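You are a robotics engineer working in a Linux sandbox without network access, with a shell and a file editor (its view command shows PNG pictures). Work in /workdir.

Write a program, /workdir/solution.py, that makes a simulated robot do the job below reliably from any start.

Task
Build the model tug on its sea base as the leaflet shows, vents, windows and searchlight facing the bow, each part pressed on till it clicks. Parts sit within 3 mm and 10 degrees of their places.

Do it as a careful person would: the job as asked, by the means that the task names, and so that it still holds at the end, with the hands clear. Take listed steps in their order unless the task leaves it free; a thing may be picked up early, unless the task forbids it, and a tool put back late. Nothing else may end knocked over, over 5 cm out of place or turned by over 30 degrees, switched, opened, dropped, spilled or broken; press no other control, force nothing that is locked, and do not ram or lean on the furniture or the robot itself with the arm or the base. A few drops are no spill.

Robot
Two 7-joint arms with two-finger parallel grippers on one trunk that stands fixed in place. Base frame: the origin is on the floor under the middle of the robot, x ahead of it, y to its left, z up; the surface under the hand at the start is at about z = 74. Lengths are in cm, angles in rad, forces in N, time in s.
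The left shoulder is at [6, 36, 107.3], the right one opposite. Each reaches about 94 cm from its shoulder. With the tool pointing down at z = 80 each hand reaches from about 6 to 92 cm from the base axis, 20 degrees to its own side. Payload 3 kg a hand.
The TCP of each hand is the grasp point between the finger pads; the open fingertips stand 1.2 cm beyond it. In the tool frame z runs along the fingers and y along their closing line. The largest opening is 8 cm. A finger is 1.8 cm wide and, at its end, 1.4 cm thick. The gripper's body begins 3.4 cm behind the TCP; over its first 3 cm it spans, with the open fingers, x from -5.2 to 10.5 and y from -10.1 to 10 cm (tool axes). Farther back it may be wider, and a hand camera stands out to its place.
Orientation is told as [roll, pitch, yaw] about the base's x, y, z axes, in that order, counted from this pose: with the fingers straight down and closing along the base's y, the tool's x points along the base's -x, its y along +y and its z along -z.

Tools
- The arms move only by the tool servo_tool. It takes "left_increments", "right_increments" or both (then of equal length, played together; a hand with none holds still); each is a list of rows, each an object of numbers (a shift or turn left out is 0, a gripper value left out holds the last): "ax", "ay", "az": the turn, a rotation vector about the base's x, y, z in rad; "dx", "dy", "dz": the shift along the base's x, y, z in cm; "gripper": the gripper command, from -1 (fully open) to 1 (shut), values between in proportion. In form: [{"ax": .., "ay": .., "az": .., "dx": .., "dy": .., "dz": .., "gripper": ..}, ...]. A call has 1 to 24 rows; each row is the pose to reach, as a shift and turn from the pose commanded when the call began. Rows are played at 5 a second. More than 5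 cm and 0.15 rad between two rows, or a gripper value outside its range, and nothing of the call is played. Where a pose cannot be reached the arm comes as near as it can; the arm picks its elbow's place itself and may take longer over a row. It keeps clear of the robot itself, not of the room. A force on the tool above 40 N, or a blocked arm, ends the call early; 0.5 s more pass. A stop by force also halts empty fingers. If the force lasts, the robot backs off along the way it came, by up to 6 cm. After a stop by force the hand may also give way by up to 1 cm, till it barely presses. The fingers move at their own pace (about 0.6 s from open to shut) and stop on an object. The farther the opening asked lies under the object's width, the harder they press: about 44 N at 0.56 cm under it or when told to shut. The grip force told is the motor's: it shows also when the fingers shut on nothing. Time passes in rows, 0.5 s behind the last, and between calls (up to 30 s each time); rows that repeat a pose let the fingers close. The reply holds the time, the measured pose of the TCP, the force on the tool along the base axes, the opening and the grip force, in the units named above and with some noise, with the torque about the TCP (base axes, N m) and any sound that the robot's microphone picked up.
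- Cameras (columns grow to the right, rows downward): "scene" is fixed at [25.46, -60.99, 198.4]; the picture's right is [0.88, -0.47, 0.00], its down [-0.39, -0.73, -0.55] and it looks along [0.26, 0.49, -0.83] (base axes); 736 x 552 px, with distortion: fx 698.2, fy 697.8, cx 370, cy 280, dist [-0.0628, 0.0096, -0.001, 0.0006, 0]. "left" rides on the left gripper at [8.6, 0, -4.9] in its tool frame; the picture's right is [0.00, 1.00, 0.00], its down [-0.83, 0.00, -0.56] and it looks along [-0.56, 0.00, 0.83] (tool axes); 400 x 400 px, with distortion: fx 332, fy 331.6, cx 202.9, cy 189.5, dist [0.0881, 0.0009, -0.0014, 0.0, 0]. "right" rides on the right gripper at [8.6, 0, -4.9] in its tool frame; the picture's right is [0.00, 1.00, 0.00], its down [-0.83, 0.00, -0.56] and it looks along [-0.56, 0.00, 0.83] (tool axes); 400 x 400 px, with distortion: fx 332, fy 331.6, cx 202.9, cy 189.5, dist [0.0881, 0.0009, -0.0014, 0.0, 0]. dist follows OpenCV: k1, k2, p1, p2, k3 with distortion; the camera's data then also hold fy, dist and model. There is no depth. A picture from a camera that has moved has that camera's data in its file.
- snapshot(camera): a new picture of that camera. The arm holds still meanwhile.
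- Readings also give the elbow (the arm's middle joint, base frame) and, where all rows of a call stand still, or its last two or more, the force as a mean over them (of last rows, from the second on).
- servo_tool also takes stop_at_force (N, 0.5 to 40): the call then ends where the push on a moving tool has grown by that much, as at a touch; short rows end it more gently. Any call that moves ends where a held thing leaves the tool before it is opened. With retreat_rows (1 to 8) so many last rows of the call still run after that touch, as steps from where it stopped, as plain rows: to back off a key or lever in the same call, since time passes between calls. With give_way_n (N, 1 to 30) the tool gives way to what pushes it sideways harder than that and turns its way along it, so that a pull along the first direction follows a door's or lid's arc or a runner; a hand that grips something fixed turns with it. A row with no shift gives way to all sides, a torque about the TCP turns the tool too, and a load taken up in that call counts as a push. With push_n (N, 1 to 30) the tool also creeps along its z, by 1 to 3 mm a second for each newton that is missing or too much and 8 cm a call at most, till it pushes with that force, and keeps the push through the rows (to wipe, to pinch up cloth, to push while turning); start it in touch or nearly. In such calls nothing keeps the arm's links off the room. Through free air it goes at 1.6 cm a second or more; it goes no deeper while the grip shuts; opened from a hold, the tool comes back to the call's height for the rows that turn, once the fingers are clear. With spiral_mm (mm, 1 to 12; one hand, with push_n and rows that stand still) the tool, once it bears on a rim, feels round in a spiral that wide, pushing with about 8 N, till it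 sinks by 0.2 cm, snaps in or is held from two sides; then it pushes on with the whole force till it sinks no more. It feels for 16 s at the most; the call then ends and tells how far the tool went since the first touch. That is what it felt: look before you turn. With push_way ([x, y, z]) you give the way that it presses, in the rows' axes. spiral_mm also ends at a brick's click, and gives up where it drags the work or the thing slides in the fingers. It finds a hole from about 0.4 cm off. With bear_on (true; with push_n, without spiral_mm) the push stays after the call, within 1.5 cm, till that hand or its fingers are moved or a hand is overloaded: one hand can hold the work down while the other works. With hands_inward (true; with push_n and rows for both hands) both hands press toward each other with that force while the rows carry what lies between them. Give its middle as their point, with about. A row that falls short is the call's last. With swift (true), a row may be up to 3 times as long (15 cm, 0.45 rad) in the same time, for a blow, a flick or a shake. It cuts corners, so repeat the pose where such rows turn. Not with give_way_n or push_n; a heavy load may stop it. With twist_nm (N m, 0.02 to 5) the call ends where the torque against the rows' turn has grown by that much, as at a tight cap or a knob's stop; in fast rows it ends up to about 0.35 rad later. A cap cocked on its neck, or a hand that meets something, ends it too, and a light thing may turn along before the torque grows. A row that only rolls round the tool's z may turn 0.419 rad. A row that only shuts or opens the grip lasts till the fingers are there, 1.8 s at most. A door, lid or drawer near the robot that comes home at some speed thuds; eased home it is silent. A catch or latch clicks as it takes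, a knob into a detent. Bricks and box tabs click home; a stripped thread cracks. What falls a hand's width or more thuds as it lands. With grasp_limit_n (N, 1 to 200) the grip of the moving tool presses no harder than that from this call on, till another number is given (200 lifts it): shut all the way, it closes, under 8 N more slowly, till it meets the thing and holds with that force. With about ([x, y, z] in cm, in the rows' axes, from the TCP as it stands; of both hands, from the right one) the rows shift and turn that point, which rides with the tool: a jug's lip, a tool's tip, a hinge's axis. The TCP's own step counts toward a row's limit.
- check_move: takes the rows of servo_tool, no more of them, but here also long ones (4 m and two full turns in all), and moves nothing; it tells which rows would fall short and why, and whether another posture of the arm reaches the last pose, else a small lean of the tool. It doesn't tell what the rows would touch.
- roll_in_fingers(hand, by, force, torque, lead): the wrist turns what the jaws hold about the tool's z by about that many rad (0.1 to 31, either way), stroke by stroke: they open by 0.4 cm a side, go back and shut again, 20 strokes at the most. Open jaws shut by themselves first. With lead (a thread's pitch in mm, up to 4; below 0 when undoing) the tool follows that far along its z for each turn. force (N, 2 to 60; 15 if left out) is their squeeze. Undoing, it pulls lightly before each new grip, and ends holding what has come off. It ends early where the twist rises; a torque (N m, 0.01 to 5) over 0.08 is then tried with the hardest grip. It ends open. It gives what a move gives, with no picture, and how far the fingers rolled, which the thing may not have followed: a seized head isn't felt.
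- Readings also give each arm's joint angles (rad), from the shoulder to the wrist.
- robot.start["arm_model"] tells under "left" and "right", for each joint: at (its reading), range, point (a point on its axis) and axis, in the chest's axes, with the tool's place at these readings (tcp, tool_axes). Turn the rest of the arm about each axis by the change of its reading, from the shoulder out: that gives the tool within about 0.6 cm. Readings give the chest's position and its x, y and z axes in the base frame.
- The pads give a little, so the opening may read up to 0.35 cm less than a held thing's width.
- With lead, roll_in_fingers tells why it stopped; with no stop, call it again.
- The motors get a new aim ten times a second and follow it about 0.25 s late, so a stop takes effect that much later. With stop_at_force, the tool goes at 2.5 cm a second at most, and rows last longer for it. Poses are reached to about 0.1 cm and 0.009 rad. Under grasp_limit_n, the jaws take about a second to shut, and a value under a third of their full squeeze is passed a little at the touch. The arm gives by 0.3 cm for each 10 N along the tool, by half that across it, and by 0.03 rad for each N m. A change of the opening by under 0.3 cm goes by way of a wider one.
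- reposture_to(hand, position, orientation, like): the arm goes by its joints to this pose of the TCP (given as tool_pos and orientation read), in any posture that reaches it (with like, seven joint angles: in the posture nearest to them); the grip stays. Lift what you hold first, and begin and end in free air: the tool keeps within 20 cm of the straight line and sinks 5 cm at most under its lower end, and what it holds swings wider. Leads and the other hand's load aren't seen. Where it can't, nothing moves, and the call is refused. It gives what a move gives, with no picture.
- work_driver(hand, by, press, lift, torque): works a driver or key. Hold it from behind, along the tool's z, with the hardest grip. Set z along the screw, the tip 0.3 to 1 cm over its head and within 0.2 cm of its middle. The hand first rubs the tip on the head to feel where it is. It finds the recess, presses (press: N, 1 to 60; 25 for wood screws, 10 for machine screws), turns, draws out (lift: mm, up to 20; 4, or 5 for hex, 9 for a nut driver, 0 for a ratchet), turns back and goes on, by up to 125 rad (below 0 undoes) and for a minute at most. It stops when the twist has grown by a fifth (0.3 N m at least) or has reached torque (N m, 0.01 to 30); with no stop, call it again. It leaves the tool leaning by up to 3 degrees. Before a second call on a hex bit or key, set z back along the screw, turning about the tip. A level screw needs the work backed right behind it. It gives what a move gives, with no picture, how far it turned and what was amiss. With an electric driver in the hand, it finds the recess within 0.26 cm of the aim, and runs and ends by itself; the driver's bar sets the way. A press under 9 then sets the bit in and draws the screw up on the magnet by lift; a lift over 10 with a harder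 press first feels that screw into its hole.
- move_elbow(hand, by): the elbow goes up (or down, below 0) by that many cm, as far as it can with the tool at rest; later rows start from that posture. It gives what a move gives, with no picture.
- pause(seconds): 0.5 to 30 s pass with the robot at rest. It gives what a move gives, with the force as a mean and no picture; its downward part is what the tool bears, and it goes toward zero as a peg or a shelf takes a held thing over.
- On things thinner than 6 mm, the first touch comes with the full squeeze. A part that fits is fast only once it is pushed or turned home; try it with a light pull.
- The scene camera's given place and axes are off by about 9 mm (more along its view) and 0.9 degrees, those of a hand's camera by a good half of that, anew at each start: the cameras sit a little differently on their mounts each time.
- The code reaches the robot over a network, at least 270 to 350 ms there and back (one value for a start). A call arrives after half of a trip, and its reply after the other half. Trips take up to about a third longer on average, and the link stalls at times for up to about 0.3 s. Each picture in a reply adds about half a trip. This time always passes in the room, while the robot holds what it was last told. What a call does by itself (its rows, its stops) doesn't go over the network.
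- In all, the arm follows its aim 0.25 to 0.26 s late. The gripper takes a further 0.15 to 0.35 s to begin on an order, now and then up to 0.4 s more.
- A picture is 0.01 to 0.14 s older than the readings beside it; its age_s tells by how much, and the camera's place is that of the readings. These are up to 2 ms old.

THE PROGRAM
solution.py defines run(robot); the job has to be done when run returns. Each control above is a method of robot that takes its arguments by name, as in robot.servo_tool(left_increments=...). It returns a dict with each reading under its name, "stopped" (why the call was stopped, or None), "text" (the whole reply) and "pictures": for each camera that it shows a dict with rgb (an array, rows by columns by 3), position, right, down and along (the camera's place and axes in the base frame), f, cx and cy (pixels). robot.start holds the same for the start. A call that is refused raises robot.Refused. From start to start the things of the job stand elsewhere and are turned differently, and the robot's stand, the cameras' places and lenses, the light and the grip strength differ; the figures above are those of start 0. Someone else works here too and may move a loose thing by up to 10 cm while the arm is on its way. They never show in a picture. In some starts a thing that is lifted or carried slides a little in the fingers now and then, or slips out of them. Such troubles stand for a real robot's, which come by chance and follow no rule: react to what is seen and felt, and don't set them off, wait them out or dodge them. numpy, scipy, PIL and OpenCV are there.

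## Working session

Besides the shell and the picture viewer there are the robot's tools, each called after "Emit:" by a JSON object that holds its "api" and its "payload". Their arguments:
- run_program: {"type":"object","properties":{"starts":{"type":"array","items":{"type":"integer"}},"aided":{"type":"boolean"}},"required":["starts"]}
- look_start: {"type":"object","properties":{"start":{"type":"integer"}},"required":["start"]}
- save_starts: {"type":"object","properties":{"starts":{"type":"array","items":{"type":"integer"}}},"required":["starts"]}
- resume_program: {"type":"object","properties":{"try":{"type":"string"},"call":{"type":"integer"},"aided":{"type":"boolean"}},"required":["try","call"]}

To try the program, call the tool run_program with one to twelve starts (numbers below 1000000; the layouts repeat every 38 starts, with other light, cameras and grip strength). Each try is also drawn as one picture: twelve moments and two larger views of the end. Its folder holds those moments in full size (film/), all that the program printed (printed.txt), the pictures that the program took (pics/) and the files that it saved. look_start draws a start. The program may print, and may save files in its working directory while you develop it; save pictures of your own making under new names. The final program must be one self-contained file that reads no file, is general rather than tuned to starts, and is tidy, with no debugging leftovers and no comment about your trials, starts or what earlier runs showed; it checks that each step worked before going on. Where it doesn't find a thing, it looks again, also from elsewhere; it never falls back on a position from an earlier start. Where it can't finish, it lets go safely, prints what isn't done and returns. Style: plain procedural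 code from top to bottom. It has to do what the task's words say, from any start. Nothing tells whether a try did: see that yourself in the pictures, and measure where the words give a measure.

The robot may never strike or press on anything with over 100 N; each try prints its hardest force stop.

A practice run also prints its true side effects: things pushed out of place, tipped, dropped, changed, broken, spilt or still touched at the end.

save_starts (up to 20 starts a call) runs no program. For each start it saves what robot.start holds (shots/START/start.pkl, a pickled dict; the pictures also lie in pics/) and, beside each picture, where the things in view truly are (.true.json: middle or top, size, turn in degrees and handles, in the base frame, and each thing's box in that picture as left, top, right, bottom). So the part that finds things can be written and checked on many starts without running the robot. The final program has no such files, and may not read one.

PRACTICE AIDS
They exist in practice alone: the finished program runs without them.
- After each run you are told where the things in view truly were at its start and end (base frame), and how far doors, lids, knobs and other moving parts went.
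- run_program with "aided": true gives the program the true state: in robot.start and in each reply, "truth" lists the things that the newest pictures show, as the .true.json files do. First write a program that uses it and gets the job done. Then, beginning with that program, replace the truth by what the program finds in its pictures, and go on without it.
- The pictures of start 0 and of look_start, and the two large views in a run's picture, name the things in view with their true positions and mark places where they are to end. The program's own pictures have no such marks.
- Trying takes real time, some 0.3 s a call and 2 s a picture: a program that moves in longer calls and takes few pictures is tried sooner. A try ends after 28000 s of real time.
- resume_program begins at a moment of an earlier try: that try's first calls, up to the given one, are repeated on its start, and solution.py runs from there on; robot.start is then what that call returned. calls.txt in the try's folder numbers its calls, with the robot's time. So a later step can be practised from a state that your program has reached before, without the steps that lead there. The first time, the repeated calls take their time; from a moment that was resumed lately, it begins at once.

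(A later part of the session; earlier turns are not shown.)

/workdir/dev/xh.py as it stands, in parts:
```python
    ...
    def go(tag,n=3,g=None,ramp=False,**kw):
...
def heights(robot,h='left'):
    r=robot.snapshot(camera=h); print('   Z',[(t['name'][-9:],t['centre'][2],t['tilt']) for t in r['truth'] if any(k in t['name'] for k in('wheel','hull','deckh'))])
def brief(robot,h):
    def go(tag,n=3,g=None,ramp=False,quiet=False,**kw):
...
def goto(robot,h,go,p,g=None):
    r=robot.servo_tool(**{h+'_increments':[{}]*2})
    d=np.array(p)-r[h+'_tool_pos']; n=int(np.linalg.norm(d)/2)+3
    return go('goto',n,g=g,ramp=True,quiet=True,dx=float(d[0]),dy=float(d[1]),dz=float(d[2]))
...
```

```bash
cd /workdir; cat runs/*/trace.txt runs/*/printed.txt 2>/dev/null | grep -o "heard: [a-z, ]*\|\] \(snap\|pop\)[a-z, ]*$" | sort | uniq -c | sort -rn | head -14; grep -c . runs/020_start0/calls.txt; sed -n 226,231p runs/020_start0/calls.txt | cut -c1-200; for r in 012 013 014 015 016 017 018; do echo "== $r"; grep -B1 -A1 "pop" runs/${r}_start11/printed.txt | cut -c1-120 | head -9; done
```

```text
    124 heard: snap
     36 heard: pop
     15 heard: snap, pop
      3 heard: thud
      3 heard: snap, pop, snap
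      1 heard: snap, snap
567
226 607.8 s snapshot
227 611.9 s servo_tool
228 614.7 s servo_tool
229 617.6 s servo_tool
230 619.5 s servo_tool
231 621.8 s servo_tool
== 012
gw [63.32, -2.08, 85.77] [  0.4   1.7 -90.2] F [0.5, -0.6, 4.7] T [-0.07, 0.09, -0.07] 3.95 ['heard: snap, pop'] 
still [63.32, -2.08, 85.77] [  0.4   1.7 -90.2] F [1.1, -1.6, 6.1] T [-0.11, 0.07, -0.02] 3.95  
gw [63.34, -2.09, 85.75] [  0.3   1.7 -90.2] F [-1.0, 0.4, 10.9] T [-0.04, 0.16, 0.0] 3.95 ['heard: pop'] 
still [63.35, -2.09, 85.76] [  0.4   1.7 -90.2] F [-1.0, 0.2, 11.4] T [-0.02, 0.18, -0.01] 3.95 ['heard: snap'] 
--
tip [63.38, -2.85, 87.77] [  0.4   1.6 -90.2] F [-1.6, 0.4, 5.2] T [0.01, 0.01, 0.02] 0.0  
tip [63.4, -2.88, 87.72] [  0.6   1.5 -90.2] F [-2.4, 0.4, 11.7] T [0.02, 0.02, -0.02] 0.0 ['heard: pop'] 
up [63.3, -2.74, 88.01] [  0.3   1.7 -90.2] F [0.6, -0.4, -0.4] T [0.0, 0.0, 0.01] 0.0 ['heard: snap'] 
== 013
gw [63.32, -2.08, 85.77] [  0.4   1.7 -90.2] F [0.5, -0.6, 4.7] T [-0.07, 0.09, -0.07] 3.95 ['heard: snap, pop'] 
still [63.32, -2.08, 85.77] [  0.4   1.7 -90.2] F [1.1, -1.6, 6.1] T [-0.11, 0.07, -0.02] 3.95  
gw [63.34, -2.09, 85.75] [  0.3   1.7 -90.2] F [-1.0, 0.4, 10.9] T [-0.04, 0.16, 0.0] 3.95 ['heard: pop'] 
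still [63.35, -2.09, 85.76] [  0.4   1.7 -90.2] F [-0.2, -0.9, 9.9] T [-0.09, 0.12, -0.02] 3.95 ['heard: snap'] 
--
tip [63.39, -2.13, 86.46] [  0.4   1.3 -90.2] F [-0.8, 0.0, 13.4] T [-0.07, 0.21, 0.01] 1.42  
tip [63.39, -2.15, 86.48] [  0.3   1.2 -90.2] F [-1.7, -0.4, 13.0] T [-0.07, 0.17, -0.01] 1.43 ['heard: pop'] 
tip [63.39, -2.17, 86.48] [  0.4   1.2 -90.2] F [-1.9, 0.2, 12.2] T [-0.08, 0.14, -0.01] 1.43  
== 014
gw [63.32, -2.08, 85.77] [  0.4   1.7 -90.2] F [0.5, -0.6, 4.7] T [-0.07, 0.09, -0.07] 3.95 ['heard: snap, pop'] 
open [63.31, -2.1, 85.79] [  0.3   1.6 -90.2] F [0.5, -0.2, 0.1] T [-0.02, 0.01, 0.0] 5.24  
--
still [63.33, -2.07, 85.86] [  0.2   0.2 -90.2] F [1.0, 0.6, 8.0] T [0.02, 0.05, -0.05] 3.94  
p12 [63.35, -2.08, 85.84] [  0.1   0.3 -90.2] F [-0.3, -1.1, 12.0] T [-0.07, 0.02, -0.01] 3.94 ['heard: pop'] 
still [63.35, -2.08, 85.85] [  0.1   0.3 -90.2] F [-1.7, 1.0, 16.2] T [0.13, 0.09, 0.02] 3.94 ['heard: snap'] 
p15 [63.33, -2.09, 85.84] [  0.2   0.3 -90.2] F [0.2, 0.2, 13.7] T [0.01, 0.01, -0.04] 3.94 ['heard: pop'] 
still [63.33, -2.09, 85.84] [  0.2   0.3 -90.2] F [-0.8, -0.5, 14.3] T [0.04, 0.07, 0.04] 3.94  
up [63.3, -1.97, 86.42] [  0.    0.4 -90.2] F [2.0, -1.7, -1.9] T [-0.11, -0.1, -0.02] 3.94 ['heard: snap, pop'] 
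== 015
  prev down z83.8 F[-2.6 2.9 10.2] T[0.15 0.04 0.02]
down z83.79 F[-2.0 2.0 12.0] T[0.15 0.0 0.05]  pop
  prev down z83.78 F[-3.9 2.3 16.4] T[0.22 0.1 0.07]
down z83.73 F[-5.0 4.2 19.3] T[0.21 0.1 0.07]  pop
top down z83.72 F[-6.8 2.9 20.7] T[0.11 0.04 0.07]
--
ease z83.72 F[-4.6 2.1 15.7] T[0.04 0.0 0.09]  snap
ease z83.7 F[-4.3 2.1 16.3] T[0.05 0.01 0.09]  pop
ease z83.72 F[-4.6 2.1 15.0] T[0.05 -0.03 0.07]  snap
== 016
  prev down z83.79 F[-4.1 2.5 10.1] T[0.16 0.07 0.02]
down z83.78 F[-3.3 1.8 11.6] T[0.17 0.05 0.05]  pop
top None
== 017
  prev W hard z85.97 F[-0.5 2.3 8.4] T[0.04 0.01 0.01]
W hard z85.95 F[-2.3 1.8 9.5] T[0.06 0.06 0.02]  pop
top None
== 018
```

```bash
cd /workdir; for r in 014 017 018; do echo "== $r"; grep -v "^ *$" runs/${r}_start11/printed.txt | sed -e 's/  */ /g; s/, / /g' | cut -c1-110 | head -24; done; grep -h -c . runs/019_start*/trace.txt >/dev/null; for s in 0 1 2 4 6 13; do awk '/=========== roof/{f=1} /=========== mast/{f=0} f' runs/019_start$s/trace.txt | grep "heard" | sed -e 's/  */ /g; s/, / /g' | cut -c1-110 | head -3 | sed "s/^/s$s /"; done
```

```text
== 014
gw [63.32 -2.08 85.77] [ 0.4 1.7 -90.2] F [0.5 -0.6 4.7] T [-0.07 0.09 -0.07] 3.95 ['heard: snap pop'] 
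open [63.31 -2.1 85.79] [ 0.3 1.6 -90.2] F [0.5 -0.2 0.1] T [-0.02 0.01 0.0] 5.24 
level [63.32 -2.07 85.89] [ 0. 0.2 -90.2] F [-0.4 0.0 -0.5] T [0.0 0.0 0.01] 5.24 
still [63.31 -2.07 85.88] [ 0. 0.2 -90.2] F [0.3 -0.6 -0.3] T [-0.02 0.0 0.01] 5.24 
shut [63.33 -2.06 85.88] [ 0.1 0.2 -90.2] F [-0.4 0.0 -0.5] T [0.07 0.02 -0.02] 3.94 
p6 [63.33 -2.06 85.87] [ 0.2 0.1 -90.2] F [0.6 0.4 4.1] T [0.04 0.05 0.02] 3.94 
still [63.33 -2.06 85.87] [ 0.2 0.1 -90.2] F [-0.5 -0.1 4.5] T [0.01 0.04 -0.02] 3.94 
p9 [63.33 -2.07 85.86] [ 0.2 0.2 -90.2] F [0.7 0.3 8.0] T [0.07 0.08 -0.01] 3.94 
still [63.33 -2.07 85.86] [ 0.2 0.2 -90.2] F [1.0 0.6 8.0] T [0.02 0.05 -0.05] 3.94 
p12 [63.35 -2.08 85.84] [ 0.1 0.3 -90.2] F [-0.3 -1.1 12.0] T [-0.07 0.02 -0.01] 3.94 ['heard: pop'] 
still [63.35 -2.08 85.85] [ 0.1 0.3 -90.2] F [-1.7 1.0 16.2] T [0.13 0.09 0.02] 3.94 ['heard: snap'] 
p15 [63.33 -2.09 85.84] [ 0.2 0.3 -90.2] F [0.2 0.2 13.7] T [0.01 0.01 -0.04] 3.94 ['heard: pop'] 
still [63.33 -2.09 85.84] [ 0.2 0.3 -90.2] F [-0.8 -0.5 14.3] T [0.04 0.07 0.04] 3.94 
up [63.3 -1.97 86.42] [ 0. 0.4 -90.2] F [2.0 -1.7 -1.9] T [-0.11 -0.1 -0.02] 3.94 ['heard: snap pop'] 
[('wheelhouse' 83.7) ('wheelhouse roof' 85.9)]
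p6 [63.35 -2.08 85.87] [ 0. 0.4 -90.2] F [0.8 -1.2 5.7] T [-0.08 -0.02 0.0] 3.94 ['heard: snap'] 
p9 [63.36 -2.08 85.86] [ 0. 0.4 -90.2] F [0.4 -1.0 9.9] T [-0.05 -0.02 0.01] 3.94 
p12 [63.36 -2.09 85.84] [ 0.1 0.4 -90.2] F [0.1 0.7 11.8] T [0.01 0.02 0.05] 3.94 ['heard: pop'] 
p15 [63.36 -2.1 85.84] [ 0.1 0.4 -90.1] F [-1.9 1.3 15.6] T [0.05 0.04 0.03] 3.94 
up [63.3 -2.02 86.43] [ 0. 0.5 -90.2] F [1.5 -1.4 -0.5] T [-0.03 -0.09 0.0] 3.94 ['heard: snap pop'] 
[('wheelhouse' 83.7) ('wheelhouse roof' 86.0)]
== 017
 prev stack z88.77 F[0.2 0.1 1.8] T[0.03 -0.01 -0.01]
stack z88.7 F[0.1 0.3 3.6] T[0.04 -0.02 0.02] snap
top None
top vent z86.69 F[-0.1 -0.2 5.3] T[-0.03 0.04 0.01]
top vent2 z86.71 F[0.0 1.1 4.5] T[-0.03 -0.07 -0.02]
top life z84.17 F[-1.1 1.7 6.7] T[0.07 -0.01 -0.02]
top W z85.99 F[-0.6 0.0 4.8] T[0.06 -0.03 -0.02]
 prev W hard z85.97 F[-0.5 2.3 8.4] T[0.04 0.01 0.01]
W hard z85.95 F[-2.3 1.8 9.5] T[0.06 0.06 0.02] pop
top None
top life z84.2 F[-0.1 0.9 5.0] T[0.05 -0.02 0.02]
top stack z88.7 F[0.1 1.0 3.4] T[0.01 -0.02 -0.01]
top vent z86.66 F[-0.7 1.1 3.5] T[-0.02 0.07 -0.02]
top vent2 z86.68 F[-1.7 1.6 4.7] T[-0.01 -0.04 0.0]
top life z84.16 F[-1.4 -0.1 3.8] T[0.06 0.03 -0.06]
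top W z85.97 F[-1.3 -1.6 4.1] T[0.0 0.04 0.02]
top hull z81.16 F[-0.7 0.0 3.2] T[-0.01 0.03 0.0]
shut z82.28 F[-0.3 0.8 -0.4] T[-0.01 -0.01 0.0] 
== 018
push z86.83 F[-4.7 0.9 3.9] T[0.04 0.12 -0.02] snap
 Z [('odel hull' 78.4 0) ('deckhouse' 81.0 0) ('heelhouse' 75.5 0) ('ouse roof' 75.1 0)]
[]
[[81.6 87.5]] []
open z86.83 F[0.9 0.0 -0.1] T[-0.02 -0.01 -0.01] 
[[81.7 87.5]] []
up z89.79 F[-0.1 -0.2 -0.4] T[-0.06 0.01 0.07] 
[[81.7 87.5]] []
shut z89.78 F[0.7 -0.1 0.2] T[0.0 0.02 0.0] 
down z89.31 F[-0.1 0.9 0.1] T[-0.01 0.01 0.01] 
tip z88.72 F[0.7 0.3 1.8] T[0.01 -0.04 0.01] 
[[81.7 87.5]] []
tip z88.71 F[-2.2 -1.4 5.7] T[-0.06 -0.06 -0.05] 
[[81.7 87.5]] []
tip z88.71 F[-3.3 -1.8 7.7] T[-0.06 0.02 -0.02] 
up z89.27 F[0.1 -0.2 0.5] T[0.01 0.02 0.01] 
[[81.7 87.5]] []
s0 524 1183 > servo l {} [63.78 6.89 86.44] F [0.8 0.8 -1.2] w 3.93 ['heard: pop']
s0 525 1185 > servo l {'push_n': 2} [63.83 6.9 86.09] F [0.6 0.0 3.1] w 3.93 ['heard: snap']
s0 624 1378 > servo l {} [63.73 6.91 86.41] F [-0.5 -0.4 0.0] w 3.93 ['heard: pop']
s2 577 1322 > servo r {} [63.53 -6.49 86.71] F [0.2 0.4 0.3] w 3.92 ['heard: pop']
s2 578 1324 > servo r {'push_n': 2} [63.54 -6.48 86.37] F [0.3 -1.4 2.6] w 3.92 ['heard: snap']
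s2 600 1374 > servo r {} [63.46 -7.14 86.62] F [-0.5 0.2 -0.5] w 3.88 ['heard: pop']
s6 293 725 > servo l {} [44.26 5.95 86.91] F [0.2 0.5 -0.4] w 3.9 ['heard: pop']
s6 294 727 > servo l {'push_n': 2} [44.25 5.96 86.62] F [-0.6 0.4 0.8] w 3.9 ['heard: snap']
s6 312 761 > servo l {'push_n': 2} [44.5 5.71 86.46] F [0.3 -1.4 2.2] w 3.9 ['heard: pop']
```

```bash
cd /workdir; for s in 0 1; do awk '/=========== roof/{f=1} /=========== mast/{f=0} f' runs/020_start$s/trace.txt | grep -A1 "push_down" | grep -v "^--" | sed -e 's/  */ /g; s/, / /g' | awk '/push_down/{a=$5" "$(NF-4)$(NF-3)$(NF-2)} /touch/{printf "%s %s:%s | ", $5, $6, a}'; echo; done; tail -22 runs/017_start11/solution.py | cut -c1-170; grep -n "resumed\|repeated" runs/01[2-8]_start11/calls.txt | head; for r in 012 014 017; do head -3 runs/${r}_start11/calls.txt | tr '\n' ' '; echo; done
```

```text
roof 0.12:2 F[-0.70.42.2] | wheelhouse 0.66:3 F[-1.50.12.5] | deckhouse 0.05:6 F[0.20.65.8] | hull 0.03:10 F[0.9-1.38.1] | roof 0.13:3.0 F[0.21.32.7] | wheelhouse 0.61:4.5 F[0.20.05.3] | deckhouse 0.06:9.0 F[-0.71.010.6] | hull 0.04:15.0 F[-1.1-2.312.7] | smokestack 0.08:3 F[-1.00.73.0] | lifeboat 0.05:3 F[-2.2-0.52.9] | vent 0.11:3 F[-1.10.53.9] | vent 0.1:3 F[-0.40.43.8] | smokestack 0.05:4.5 F[1.20.12.7] | lifeboat 0.05:4.5 F[0.7-1.63.1] | vent 0.1:4.5 F[0.5-0.54.3] | vent 0.1:4.5 F[0.7-0.33.1] | 
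roof 0.14:2 F[-0.2-0.21.4] | wheelhouse 1.91:3 F[0.20.23.3] | deckhouse 0.06:6 F[1.9-0.94.9] | hull 0.04:10 F[1.10.18.8] | roof 0.14:3.0 F[-0.40.33.1] | wheelhouse 0.62:4.5 F[-0.40.94.2] | deckhouse 0.06:9.0 F[-0.2-0.57.4] | hull 0.04:15.0 F[-1.0-0.214.2] | smokestack 0.05:3 F[0.00.83.0] | lifeboat 0.04:3 F[0.50.53.1] | vent 0.1:3 F[0.11.32.5] | vent 0.11:3 F[-1.00.82.1] | smokestack 0.07:4.5 F[-0.4-0.44.5] | lifeboat 0.05:4.5 F[-0.51.96.9] | vent 0.08:4.5 F[-0.1-0.44.9] | vent 0.1:4.5 F[-0.80.04.9] | 
    r=robot.servo_tool(**{h+'_increments':[{}]*2})
    d=np.array(p)-r[h+'_tool_pos']; n=int(np.linalg.norm(d)/2)+3
    return go('goto',n,g=g,ramp=True,quiet=True,dx=float(d[0]),dy=float(d[1]),dz=float(d[2]))
def tools(robot,h):
    go=brief(robot,h)
    def press(top,tag='down',step=0.1):
        for k in range(40):
            r,hd=go(tag,4,dz=-step,quiet=True)
            if r[h+'_wrist_force'][2]>top or 'pop' in hd: break
        print('top',go.last)
    def touch(tag,x,y,z,top=3):
        goto(robot,h,go,(x,y,90),g=1); goto(robot,h,go,(x,y,z+1.2+0.35)); press(top,tag); goto(robot,h,go,(x,y,90))
    return go,press,touch
def run(robot):
    h='left'; go,press,touch=tools(robot,h)
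    goto(robot,h,go,(63.4,-2,90))
    def all_():
        touch('stack',63.4,2,87.43); touch('vent',65.6,5.2,85.45); touch('vent2',61.2,5.2,85.45); touch('life',63.4,8.3,82.93); touch('W',63.4,-2,84.72)
    all_()
    touch('W hard',63.4,-2,84.72,20)
    touch('life',63.4,8.3,82.93); all_(); touch('hull',63.4,12.8,79.9)
    goto(robot,h,go,(63.4,9,90),g=-0.2); goto(robot,h,go,(63.4,9,82.3)); go('shut',g=1,grasp_limit_n=20)
1 3.4 s servo_tool 2 5.8 s servo_tool 3 6.2 s snapshot 
1 3.4 s servo_tool 2 5.8 s servo_tool 3 6.2 s snapshot 
1 3.4 s servo_tool 2 5.8 s servo_tool 3 6.2 s snapshot 
```

```bash
cd /workdir; cat dev/xh.py > solution.py; cat >> solution.py <<'E'
def run(robot):
    h='left'; go=brief(robot,h)
    go('still'); heights(robot)
    for k in range(3): go('up',4,dz=0.1)
    heights(robot)
    go('up',4,dz=0.3); heights(robot)
    go('light',4,g=1,grasp_limit_n=6)
    for k in range(3): go('push',10,push_n=2,give_way_n=1)
    heights(robot)
    go('push4',10,push_n=4,give_way_n=1)
    go('hard',4,g=1,grasp_limit_n=200)
    for k in range(3): go('up',4,dz=0.1)
    heights(robot)
E
```

```text
(no output)
```

Emit:
{"api": "resume_program", "payload": {"try": "020_start0", "call": 229, "aided": true}}

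```text
start 0: the program ran to its end; ended at 641 s after 19 calls; force stops 0; side effects: wj tug roof is still touched; picture: runs/021_start0/film.png
truly, at the start (base frame, cm): model sea base middle [59.3, 6.7, 75.6], turned -13.0 degrees; model hull middle [82.4, 12.9, 76.0], turned -93.0 degrees; deckhouse middle [70.9, 30.2, 75.5], turned -115.0 degrees; wheelhouse middle [52.8, 26.0, 75.5], turned 103.0 degrees; wheelhouse roof middle [58.8, 38.4, 75.1], turned -99.0 degrees; cowl vent middle [83.3, -20.6, 75.9], turned 55.0 degrees; cowl vent middle [42.4, -17.0, 75.9], turned -164.0 degrees; model smokestack middle [88.4, -25.1, 76.9], turned -112.0 degrees; lifeboat middle [75.5, -17.0, 74.6], turned -104.0 degrees; model winch middle [66.3, -15.8, 75.0], turned 32.0 degrees; model mast middle [71.3, -10.1, 78.8], turned -147.0 degrees; model buoy middle [90.8, 40.2, 75.9], turned -47.0 degrees; pointer knob middle [61.2, -35.0, 75.0], turned -55.0 degrees; small green-based valve middle [69.1, -34.1, 77.5], turned -110.0 degrees; pointer knob middle [61.2, -41.6, 75.0], turned -115.0 degrees; small green-based valve middle [69.1, -40.5, 77.5], turned -60.0 degrees
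truly, at the end (base frame, cm): model sea base middle [59.3, 6.7, 75.6], turned -13.0 degrees; model hull middle [59.6, 7.9, 78.4], turned -13.0 degrees; deckhouse middle [59.6, 7.9, 81.0], turned -13.0 degrees; wheelhouse middle [64.4, 6.8, 83.4], turned -13.0 degrees; wheelhouse roof middle [64.4, 6.8, 85.6], turned -14.0 degrees; cowl vent middle [57.7, 9.4, 83.6], turned -10.0 degrees; cowl vent middle [57.2, 7.4, 83.6], turned -13.0 degrees; model smokestack middle [60.5, 7.7, 84.6], turned -103.0 degrees; lifeboat middle [54.6, 9.1, 82.3], turned 167.0 degrees; model winch middle [66.3, -15.8, 75.0], turned 32.0 degrees; model mast middle [71.3, -10.1, 78.8], turned -147.0 degrees; model buoy middle [90.8, 40.2, 75.9], turned -47.0 degrees; model leaflet middle [98.8, 8.3, 91.3], turned -90.0 degrees; pilot lens middle [61.2, -47.8, 75.1], turned 90.0 degrees; pointer knob middle [61.2, -41.6, 75.0], turned -115.0 degrees; pointer knob middle [61.2, -35.0, 75.0], turned -55.0 degrees
still z85.8 F[-0.9 1.0 0.7] T[0.0 0.0 -0.02] 
   Z [('odel hull', 78.4, 0), ('deckhouse', 81.0, 0), ('heelhouse', 83.3, 0), ('ouse roof', 85.5, 0)]
up z85.87 F[1.0 0.8 0.0] T[0.02 -0.01 -0.01] 
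up z86.01 F[-0.2 -0.7 -0.6] T[-0.03 0.0 -0.01] 
up z86.09 F[-0.2 0.1 -0.2] T[0.0 -0.02 -0.04] 
   Z [('odel hull', 78.4, 0), ('deckhouse', 81.0, 0), ('heelhouse', 83.6, 0), ('ouse roof', 85.8, 0)]
up z86.42 F[-0.7 0.2 0.3] T[0.02 0.0 -0.01] 
   Z [('odel hull', 78.4, 0), ('deckhouse', 81.0, 0), ('heelhouse', 83.9, 0), ('ouse roof', 86.1, 0)]
light z86.4 F[0.0 0.0 -0.7] T[0.0 0.0 0.02] 
push z85.79 F[0.2 0.0 2.7] T[0.0 -0.02 -0.04] 
push z85.79 F[-0.4 0.5 2.2] T[-0.01 0.0 0.03] 
push z85.8 F[-0.1 0.5 1.6] T[0.02 -0.02 0.0] 
   Z [('odel hull', 78.4, 0), ('deckhouse', 81.0, 0), ('heelhouse', 83.3, 0), ('ouse roof', 85.5, 0)]
push4 z85.7 F[-0.1 -0.2 2.9] T[0.01 0.03 0.02] 
hard z85.7 F[0.3 0.2 2.2] T[0.0 0.04 -0.04] 
up z85.7 F[0.2 0.3 0.4] T[0.01 0.0 0.01] 
up z85.82 F[0.4 -0.8 -0.4] T[-0.04 0.03 -0.01] 
up z85.9 F[0.5 -0.5 -0.3] T[-0.03 -0.02 0.02] 
   Z [('odel hull', 78.4, 0), ('deckhouse', 81.0, 0), ('heelhouse', 83.4, 0), ('ouse roof', 85.6, 0)]
```

```bash
cd /workdir; cat dev/xh.py > solution.py; cat >> solution.py <<'E'
def run(robot):
    h='left'; go=brief(robot,h)
    def pushes(fs):
        for f in fs:
            for k in range(2):
                if go(f'push{f}',10,push_n=f,give_way_n=1)[1]: return True
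    if pushes((4,6,8)): return
    for lift in (0.4,0.9):
        go('up',8,ramp=True,dz=lift)
        if pushes((3,4.5,6)): break
    go('open',3,g=-0.3); heights(robot)
E
```

```text
(no output)
```

Emit:
{"api": "resume_program", "payload": {"try": "020_start0", "call": 229, "aided": true}}

```text
start 0: the program ran to its end; ended at 669 s after 22 calls; force stops 0; side effects: none; picture: runs/022_start0/film.png
truly, at the start (base frame, cm): model sea base middle [59.3, 6.7, 75.6], turned -13.0 degrees; model hull middle [82.4, 12.9, 76.0], turned -93.0 degrees; deckhouse middle [70.9, 30.2, 75.5], turned -115.0 degrees; wheelhouse middle [52.8, 26.0, 75.5], turned 103.0 degrees; wheelhouse roof middle [58.8, 38.4, 75.1], turned -99.0 degrees; cowl vent middle [83.3, -20.6, 75.9], turned 55.0 degrees; cowl vent middle [42.4, -17.0, 75.9], turned -164.0 degrees; model smokestack middle [88.4, -25.1, 76.9], turned -112.0 degrees; lifeboat middle [75.5, -17.0, 74.6], turned -104.0 degrees; model winch middle [66.3, -15.8, 75.0], turned 32.0 degrees; model mast middle [71.3, -10.1, 78.8], turned -147.0 degrees; model buoy middle [90.8, 40.2, 75.9], turned -47.0 degrees; pointer knob middle [61.2, -35.0, 75.0], turned -55.0 degrees; small green-based valve middle [69.1, -34.1, 77.5], turned -110.0 degrees; pointer knob middle [61.2, -41.6, 75.0], turned -115.0 degrees; small green-based valve middle [69.1, -40.5, 77.5], turned -60.0 degrees
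truly, at the end (base frame, cm): model sea base middle [59.3, 6.7, 75.6], turned -13.0 degrees; model hull middle [59.6, 7.9, 78.4], turned -13.0 degrees; deckhouse middle [59.6, 7.9, 81.0], turned -13.0 degrees; wheelhouse middle [64.4, 6.7, 83.2], turned -13.0 degrees; wheelhouse roof middle [64.4, 6.7, 85.4], turned -14.0 degrees; cowl vent middle [57.7, 9.4, 83.6], turned -10.0 degrees; cowl vent middle [57.2, 7.4, 83.6], turned -13.0 degrees; model smokestack middle [60.5, 7.7, 84.6], turned -103.0 degrees; lifeboat middle [54.6, 9.1, 82.3], turned 167.0 degrees; model winch middle [66.3, -15.8, 75.0], turned 32.0 degrees; model mast middle [71.3, -10.1, 78.8], turned -147.0 degrees; model buoy middle [90.8, 40.2, 75.9], turned -47.0 degrees; model leaflet middle [98.8, 8.3, 91.3], turned -90.0 degrees; pilot lens middle [61.2, -47.8, 75.1], turned 90.0 degrees; pointer knob middle [61.2, -41.6, 75.0], turned -115.0 degrees; pointer knob middle [61.2, -35.0, 75.0], turned -55.0 degrees
push4 z85.68 F[0.9 0.0 2.1] T[-0.03 -0.08 -0.02] 
push4 z85.68 F[0.3 -0.1 3.0] T[0.0 0.0 0.03] 
push6 z85.68 F[2.1 -0.6 4.9] T[0.0 -0.04 0.01] 
push6 z85.67 F[-1.4 -0.2 7.9] T[0.04 0.06 0.01] 
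push8 z85.67 F[1.5 0.4 6.1] T[-0.04 -0.02 0.03] 
push8 z85.67 F[1.2 0.1 9.2] T[0.01 0.05 -0.02] 
up z85.68 F[1.1 -0.4 -0.5] T[-0.03 -0.01 0.01] 
push3 z85.68 F[-0.2 -0.2 2.9] T[0.02 -0.03 -0.01] 
push3 z85.68 F[0.2 0.5 2.3] T[-0.01 0.02 -0.01] 
push4.5 z85.68 F[0.1 -0.1 3.9] T[-0.02 -0.01 0.0] 
push4.5 z85.68 F[4.0 -0.8 1.5] T[-0.05 -0.08 -0.03] 
push6 z85.67 F[-0.6 0.7 7.3] T[-0.01 -0.02 -0.01] 
push6 z85.67 F[-1.0 1.0 7.3] T[-0.02 -0.01 0.01] 
up z86.28 F[-0.3 -0.1 -0.6] T[0.01 0.0 -0.02] 
push3 z85.71 F[-0.5 0.7 2.7] T[-0.01 -0.02 0.01] 
push3 z85.71 F[0.2 -0.5 2.9] T[-0.02 -0.02 0.03] 
push4.5 z85.71 F[0.2 -0.4 3.3] T[-0.06 -0.07 -0.01] 
push4.5 z85.7 F[0.1 0.1 4.7] T[-0.02 -0.05 0.01] 
push6 z85.7 F[0.3 -0.4 6.4] T[-0.03 -0.04 0.01] 
push6 z85.7 F[0.5 0.9 6.7] T[-0.03 -0.05 0.01] 
open z85.71 F[-0.1 1.7 -0.7] T[0.0 0.0 0.03] 
   Z [('odel hull', 78.4, 0), ('deckhouse', 81.0, 0), ('heelhouse', 83.2, 0), ('ouse roof', 85.4, 0)]
```

```bash
cd /workdir; cat dev/xh.py > solution.py; cat >> solution.py <<'E'
def run(robot):
    h='left'; go=brief(robot,h)
    for k in range(12):
        r,hd=go('push',4,push_n=2,give_way_n=1)
        if r['left_tool_pos'][2]<85.67+0.36 or hd: break
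    heights(robot)
    go('open',3,g=-0.3); heights(robot)
    go('up',10,ramp=True,dz=2.6); go('shut',3,g=1)
    r=goto(robot,h,go,(64.24,7.18,88.1))
    for k in range(3): go('tip',8,push_n=2,give_way_n=1)
    heights(robot)
E
```

```text
(no output)
```

Emit:
{"api": "resume_program", "payload": {"try": "020_start0", "call": 227, "aided": true}}

```text
start 0: the program ran to its end; ended at 626 s after 13 calls; force stops 0; side effects: wj tug roof is still touched; picture: runs/023_start0/film.png
truly, at the start (base frame, cm): model sea base middle [59.3, 6.7, 75.6], turned -13.0 degrees; model hull middle [82.4, 12.9, 76.0], turned -93.0 degrees; deckhouse middle [70.9, 30.2, 75.5], turned -115.0 degrees; wheelhouse middle [52.8, 26.0, 75.5], turned 103.0 degrees; wheelhouse roof middle [58.8, 38.4, 75.1], turned -99.0 degrees; cowl vent middle [83.3, -20.6, 75.9], turned 55.0 degrees; cowl vent middle [42.4, -17.0, 75.9], turned -164.0 degrees; model smokestack middle [88.4, -25.1, 76.9], turned -112.0 degrees; lifeboat middle [75.5, -17.0, 74.6], turned -104.0 degrees; model winch middle [66.3, -15.8, 75.0], turned 32.0 degrees; model mast middle [71.3, -10.1, 78.8], turned -147.0 degrees; model buoy middle [90.8, 40.2, 75.9], turned -47.0 degrees; pointer knob middle [61.2, -35.0, 75.0], turned -55.0 degrees; small green-based valve middle [69.1, -34.1, 77.5], turned -110.0 degrees; pointer knob middle [61.2, -41.6, 75.0], turned -115.0 degrees; small green-based valve middle [69.1, -40.5, 77.5], turned -60.0 degrees
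truly, at the end (base frame, cm): model sea base middle [59.3, 6.7, 75.6], turned -13.0 degrees; model hull middle [59.6, 7.9, 78.4], turned -13.0 degrees; deckhouse middle [59.6, 7.9, 81.0], turned -13.0 degrees; wheelhouse middle [64.4, 6.7, 83.2], turned -13.0 degrees; wheelhouse roof middle [64.4, 6.8, 85.5], turned -13.0 degrees; cowl vent middle [57.7, 9.4, 83.6], turned -10.0 degrees; cowl vent middle [57.2, 7.4, 83.6], turned -13.0 degrees; model smokestack middle [60.5, 7.7, 84.6], turned -103.0 degrees; lifeboat middle [54.6, 9.1, 82.3], turned 167.0 degrees; model winch middle [66.3, -15.8, 75.0], turned 32.0 degrees; model mast middle [71.3, -10.1, 78.8], turned -147.0 degrees; model leaflet middle [98.8, 8.3, 91.3], turned -90.0 degrees; pilot lens middle [61.2, -47.8, 75.1], turned 90.0 degrees; pointer knob middle [61.2, -41.6, 75.0], turned -115.0 degrees; pointer knob middle [61.2, -35.0, 75.0], turned -55.0 degrees; small green-based valve middle [69.1, -46.9, 77.5], turned -85.0 degrees
push z86.14 F[-0.3 0.7 -0.4] T[-0.01 -0.03 -0.02] 
push z86.01 F[-0.1 -1.4 2.1] T[-0.01 0.03 0.03] 
   Z [('odel hull', 78.4, 0), ('deckhouse', 81.0, 0), ('heelhouse', 83.2, 0), ('ouse roof', 85.7, 0)]
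open z85.89 F[-0.7 -0.1 -0.3] T[0.01 0.0 0.02] 
   Z [('odel hull', 78.4, 0), ('deckhouse', 81.0, 0), ('heelhouse', 83.2, 0), ('ouse roof', 85.5, 0)]
up z88.56 F[-0.3 -0.9 -0.7] T[0.02 0.02 0.04] 
shut z88.55 F[-0.2 -1.1 0.4] T[0.04 -0.03 -0.04] 
tip z88.02 F[0.4 0.0 1.6] T[-0.02 -0.01 -0.01] 
tip z88.02 F[0.5 -0.1 1.9] T[-0.02 0.0 0.02] 
tip z88.02 F[0.2 0.5 1.3] T[0.06 0.0 -0.04] 
   Z [('odel hull', 78.4, 0), ('deckhouse', 81.0, 0), ('heelhouse', 83.2, 0), ('ouse roof', 85.5, 0)]
```

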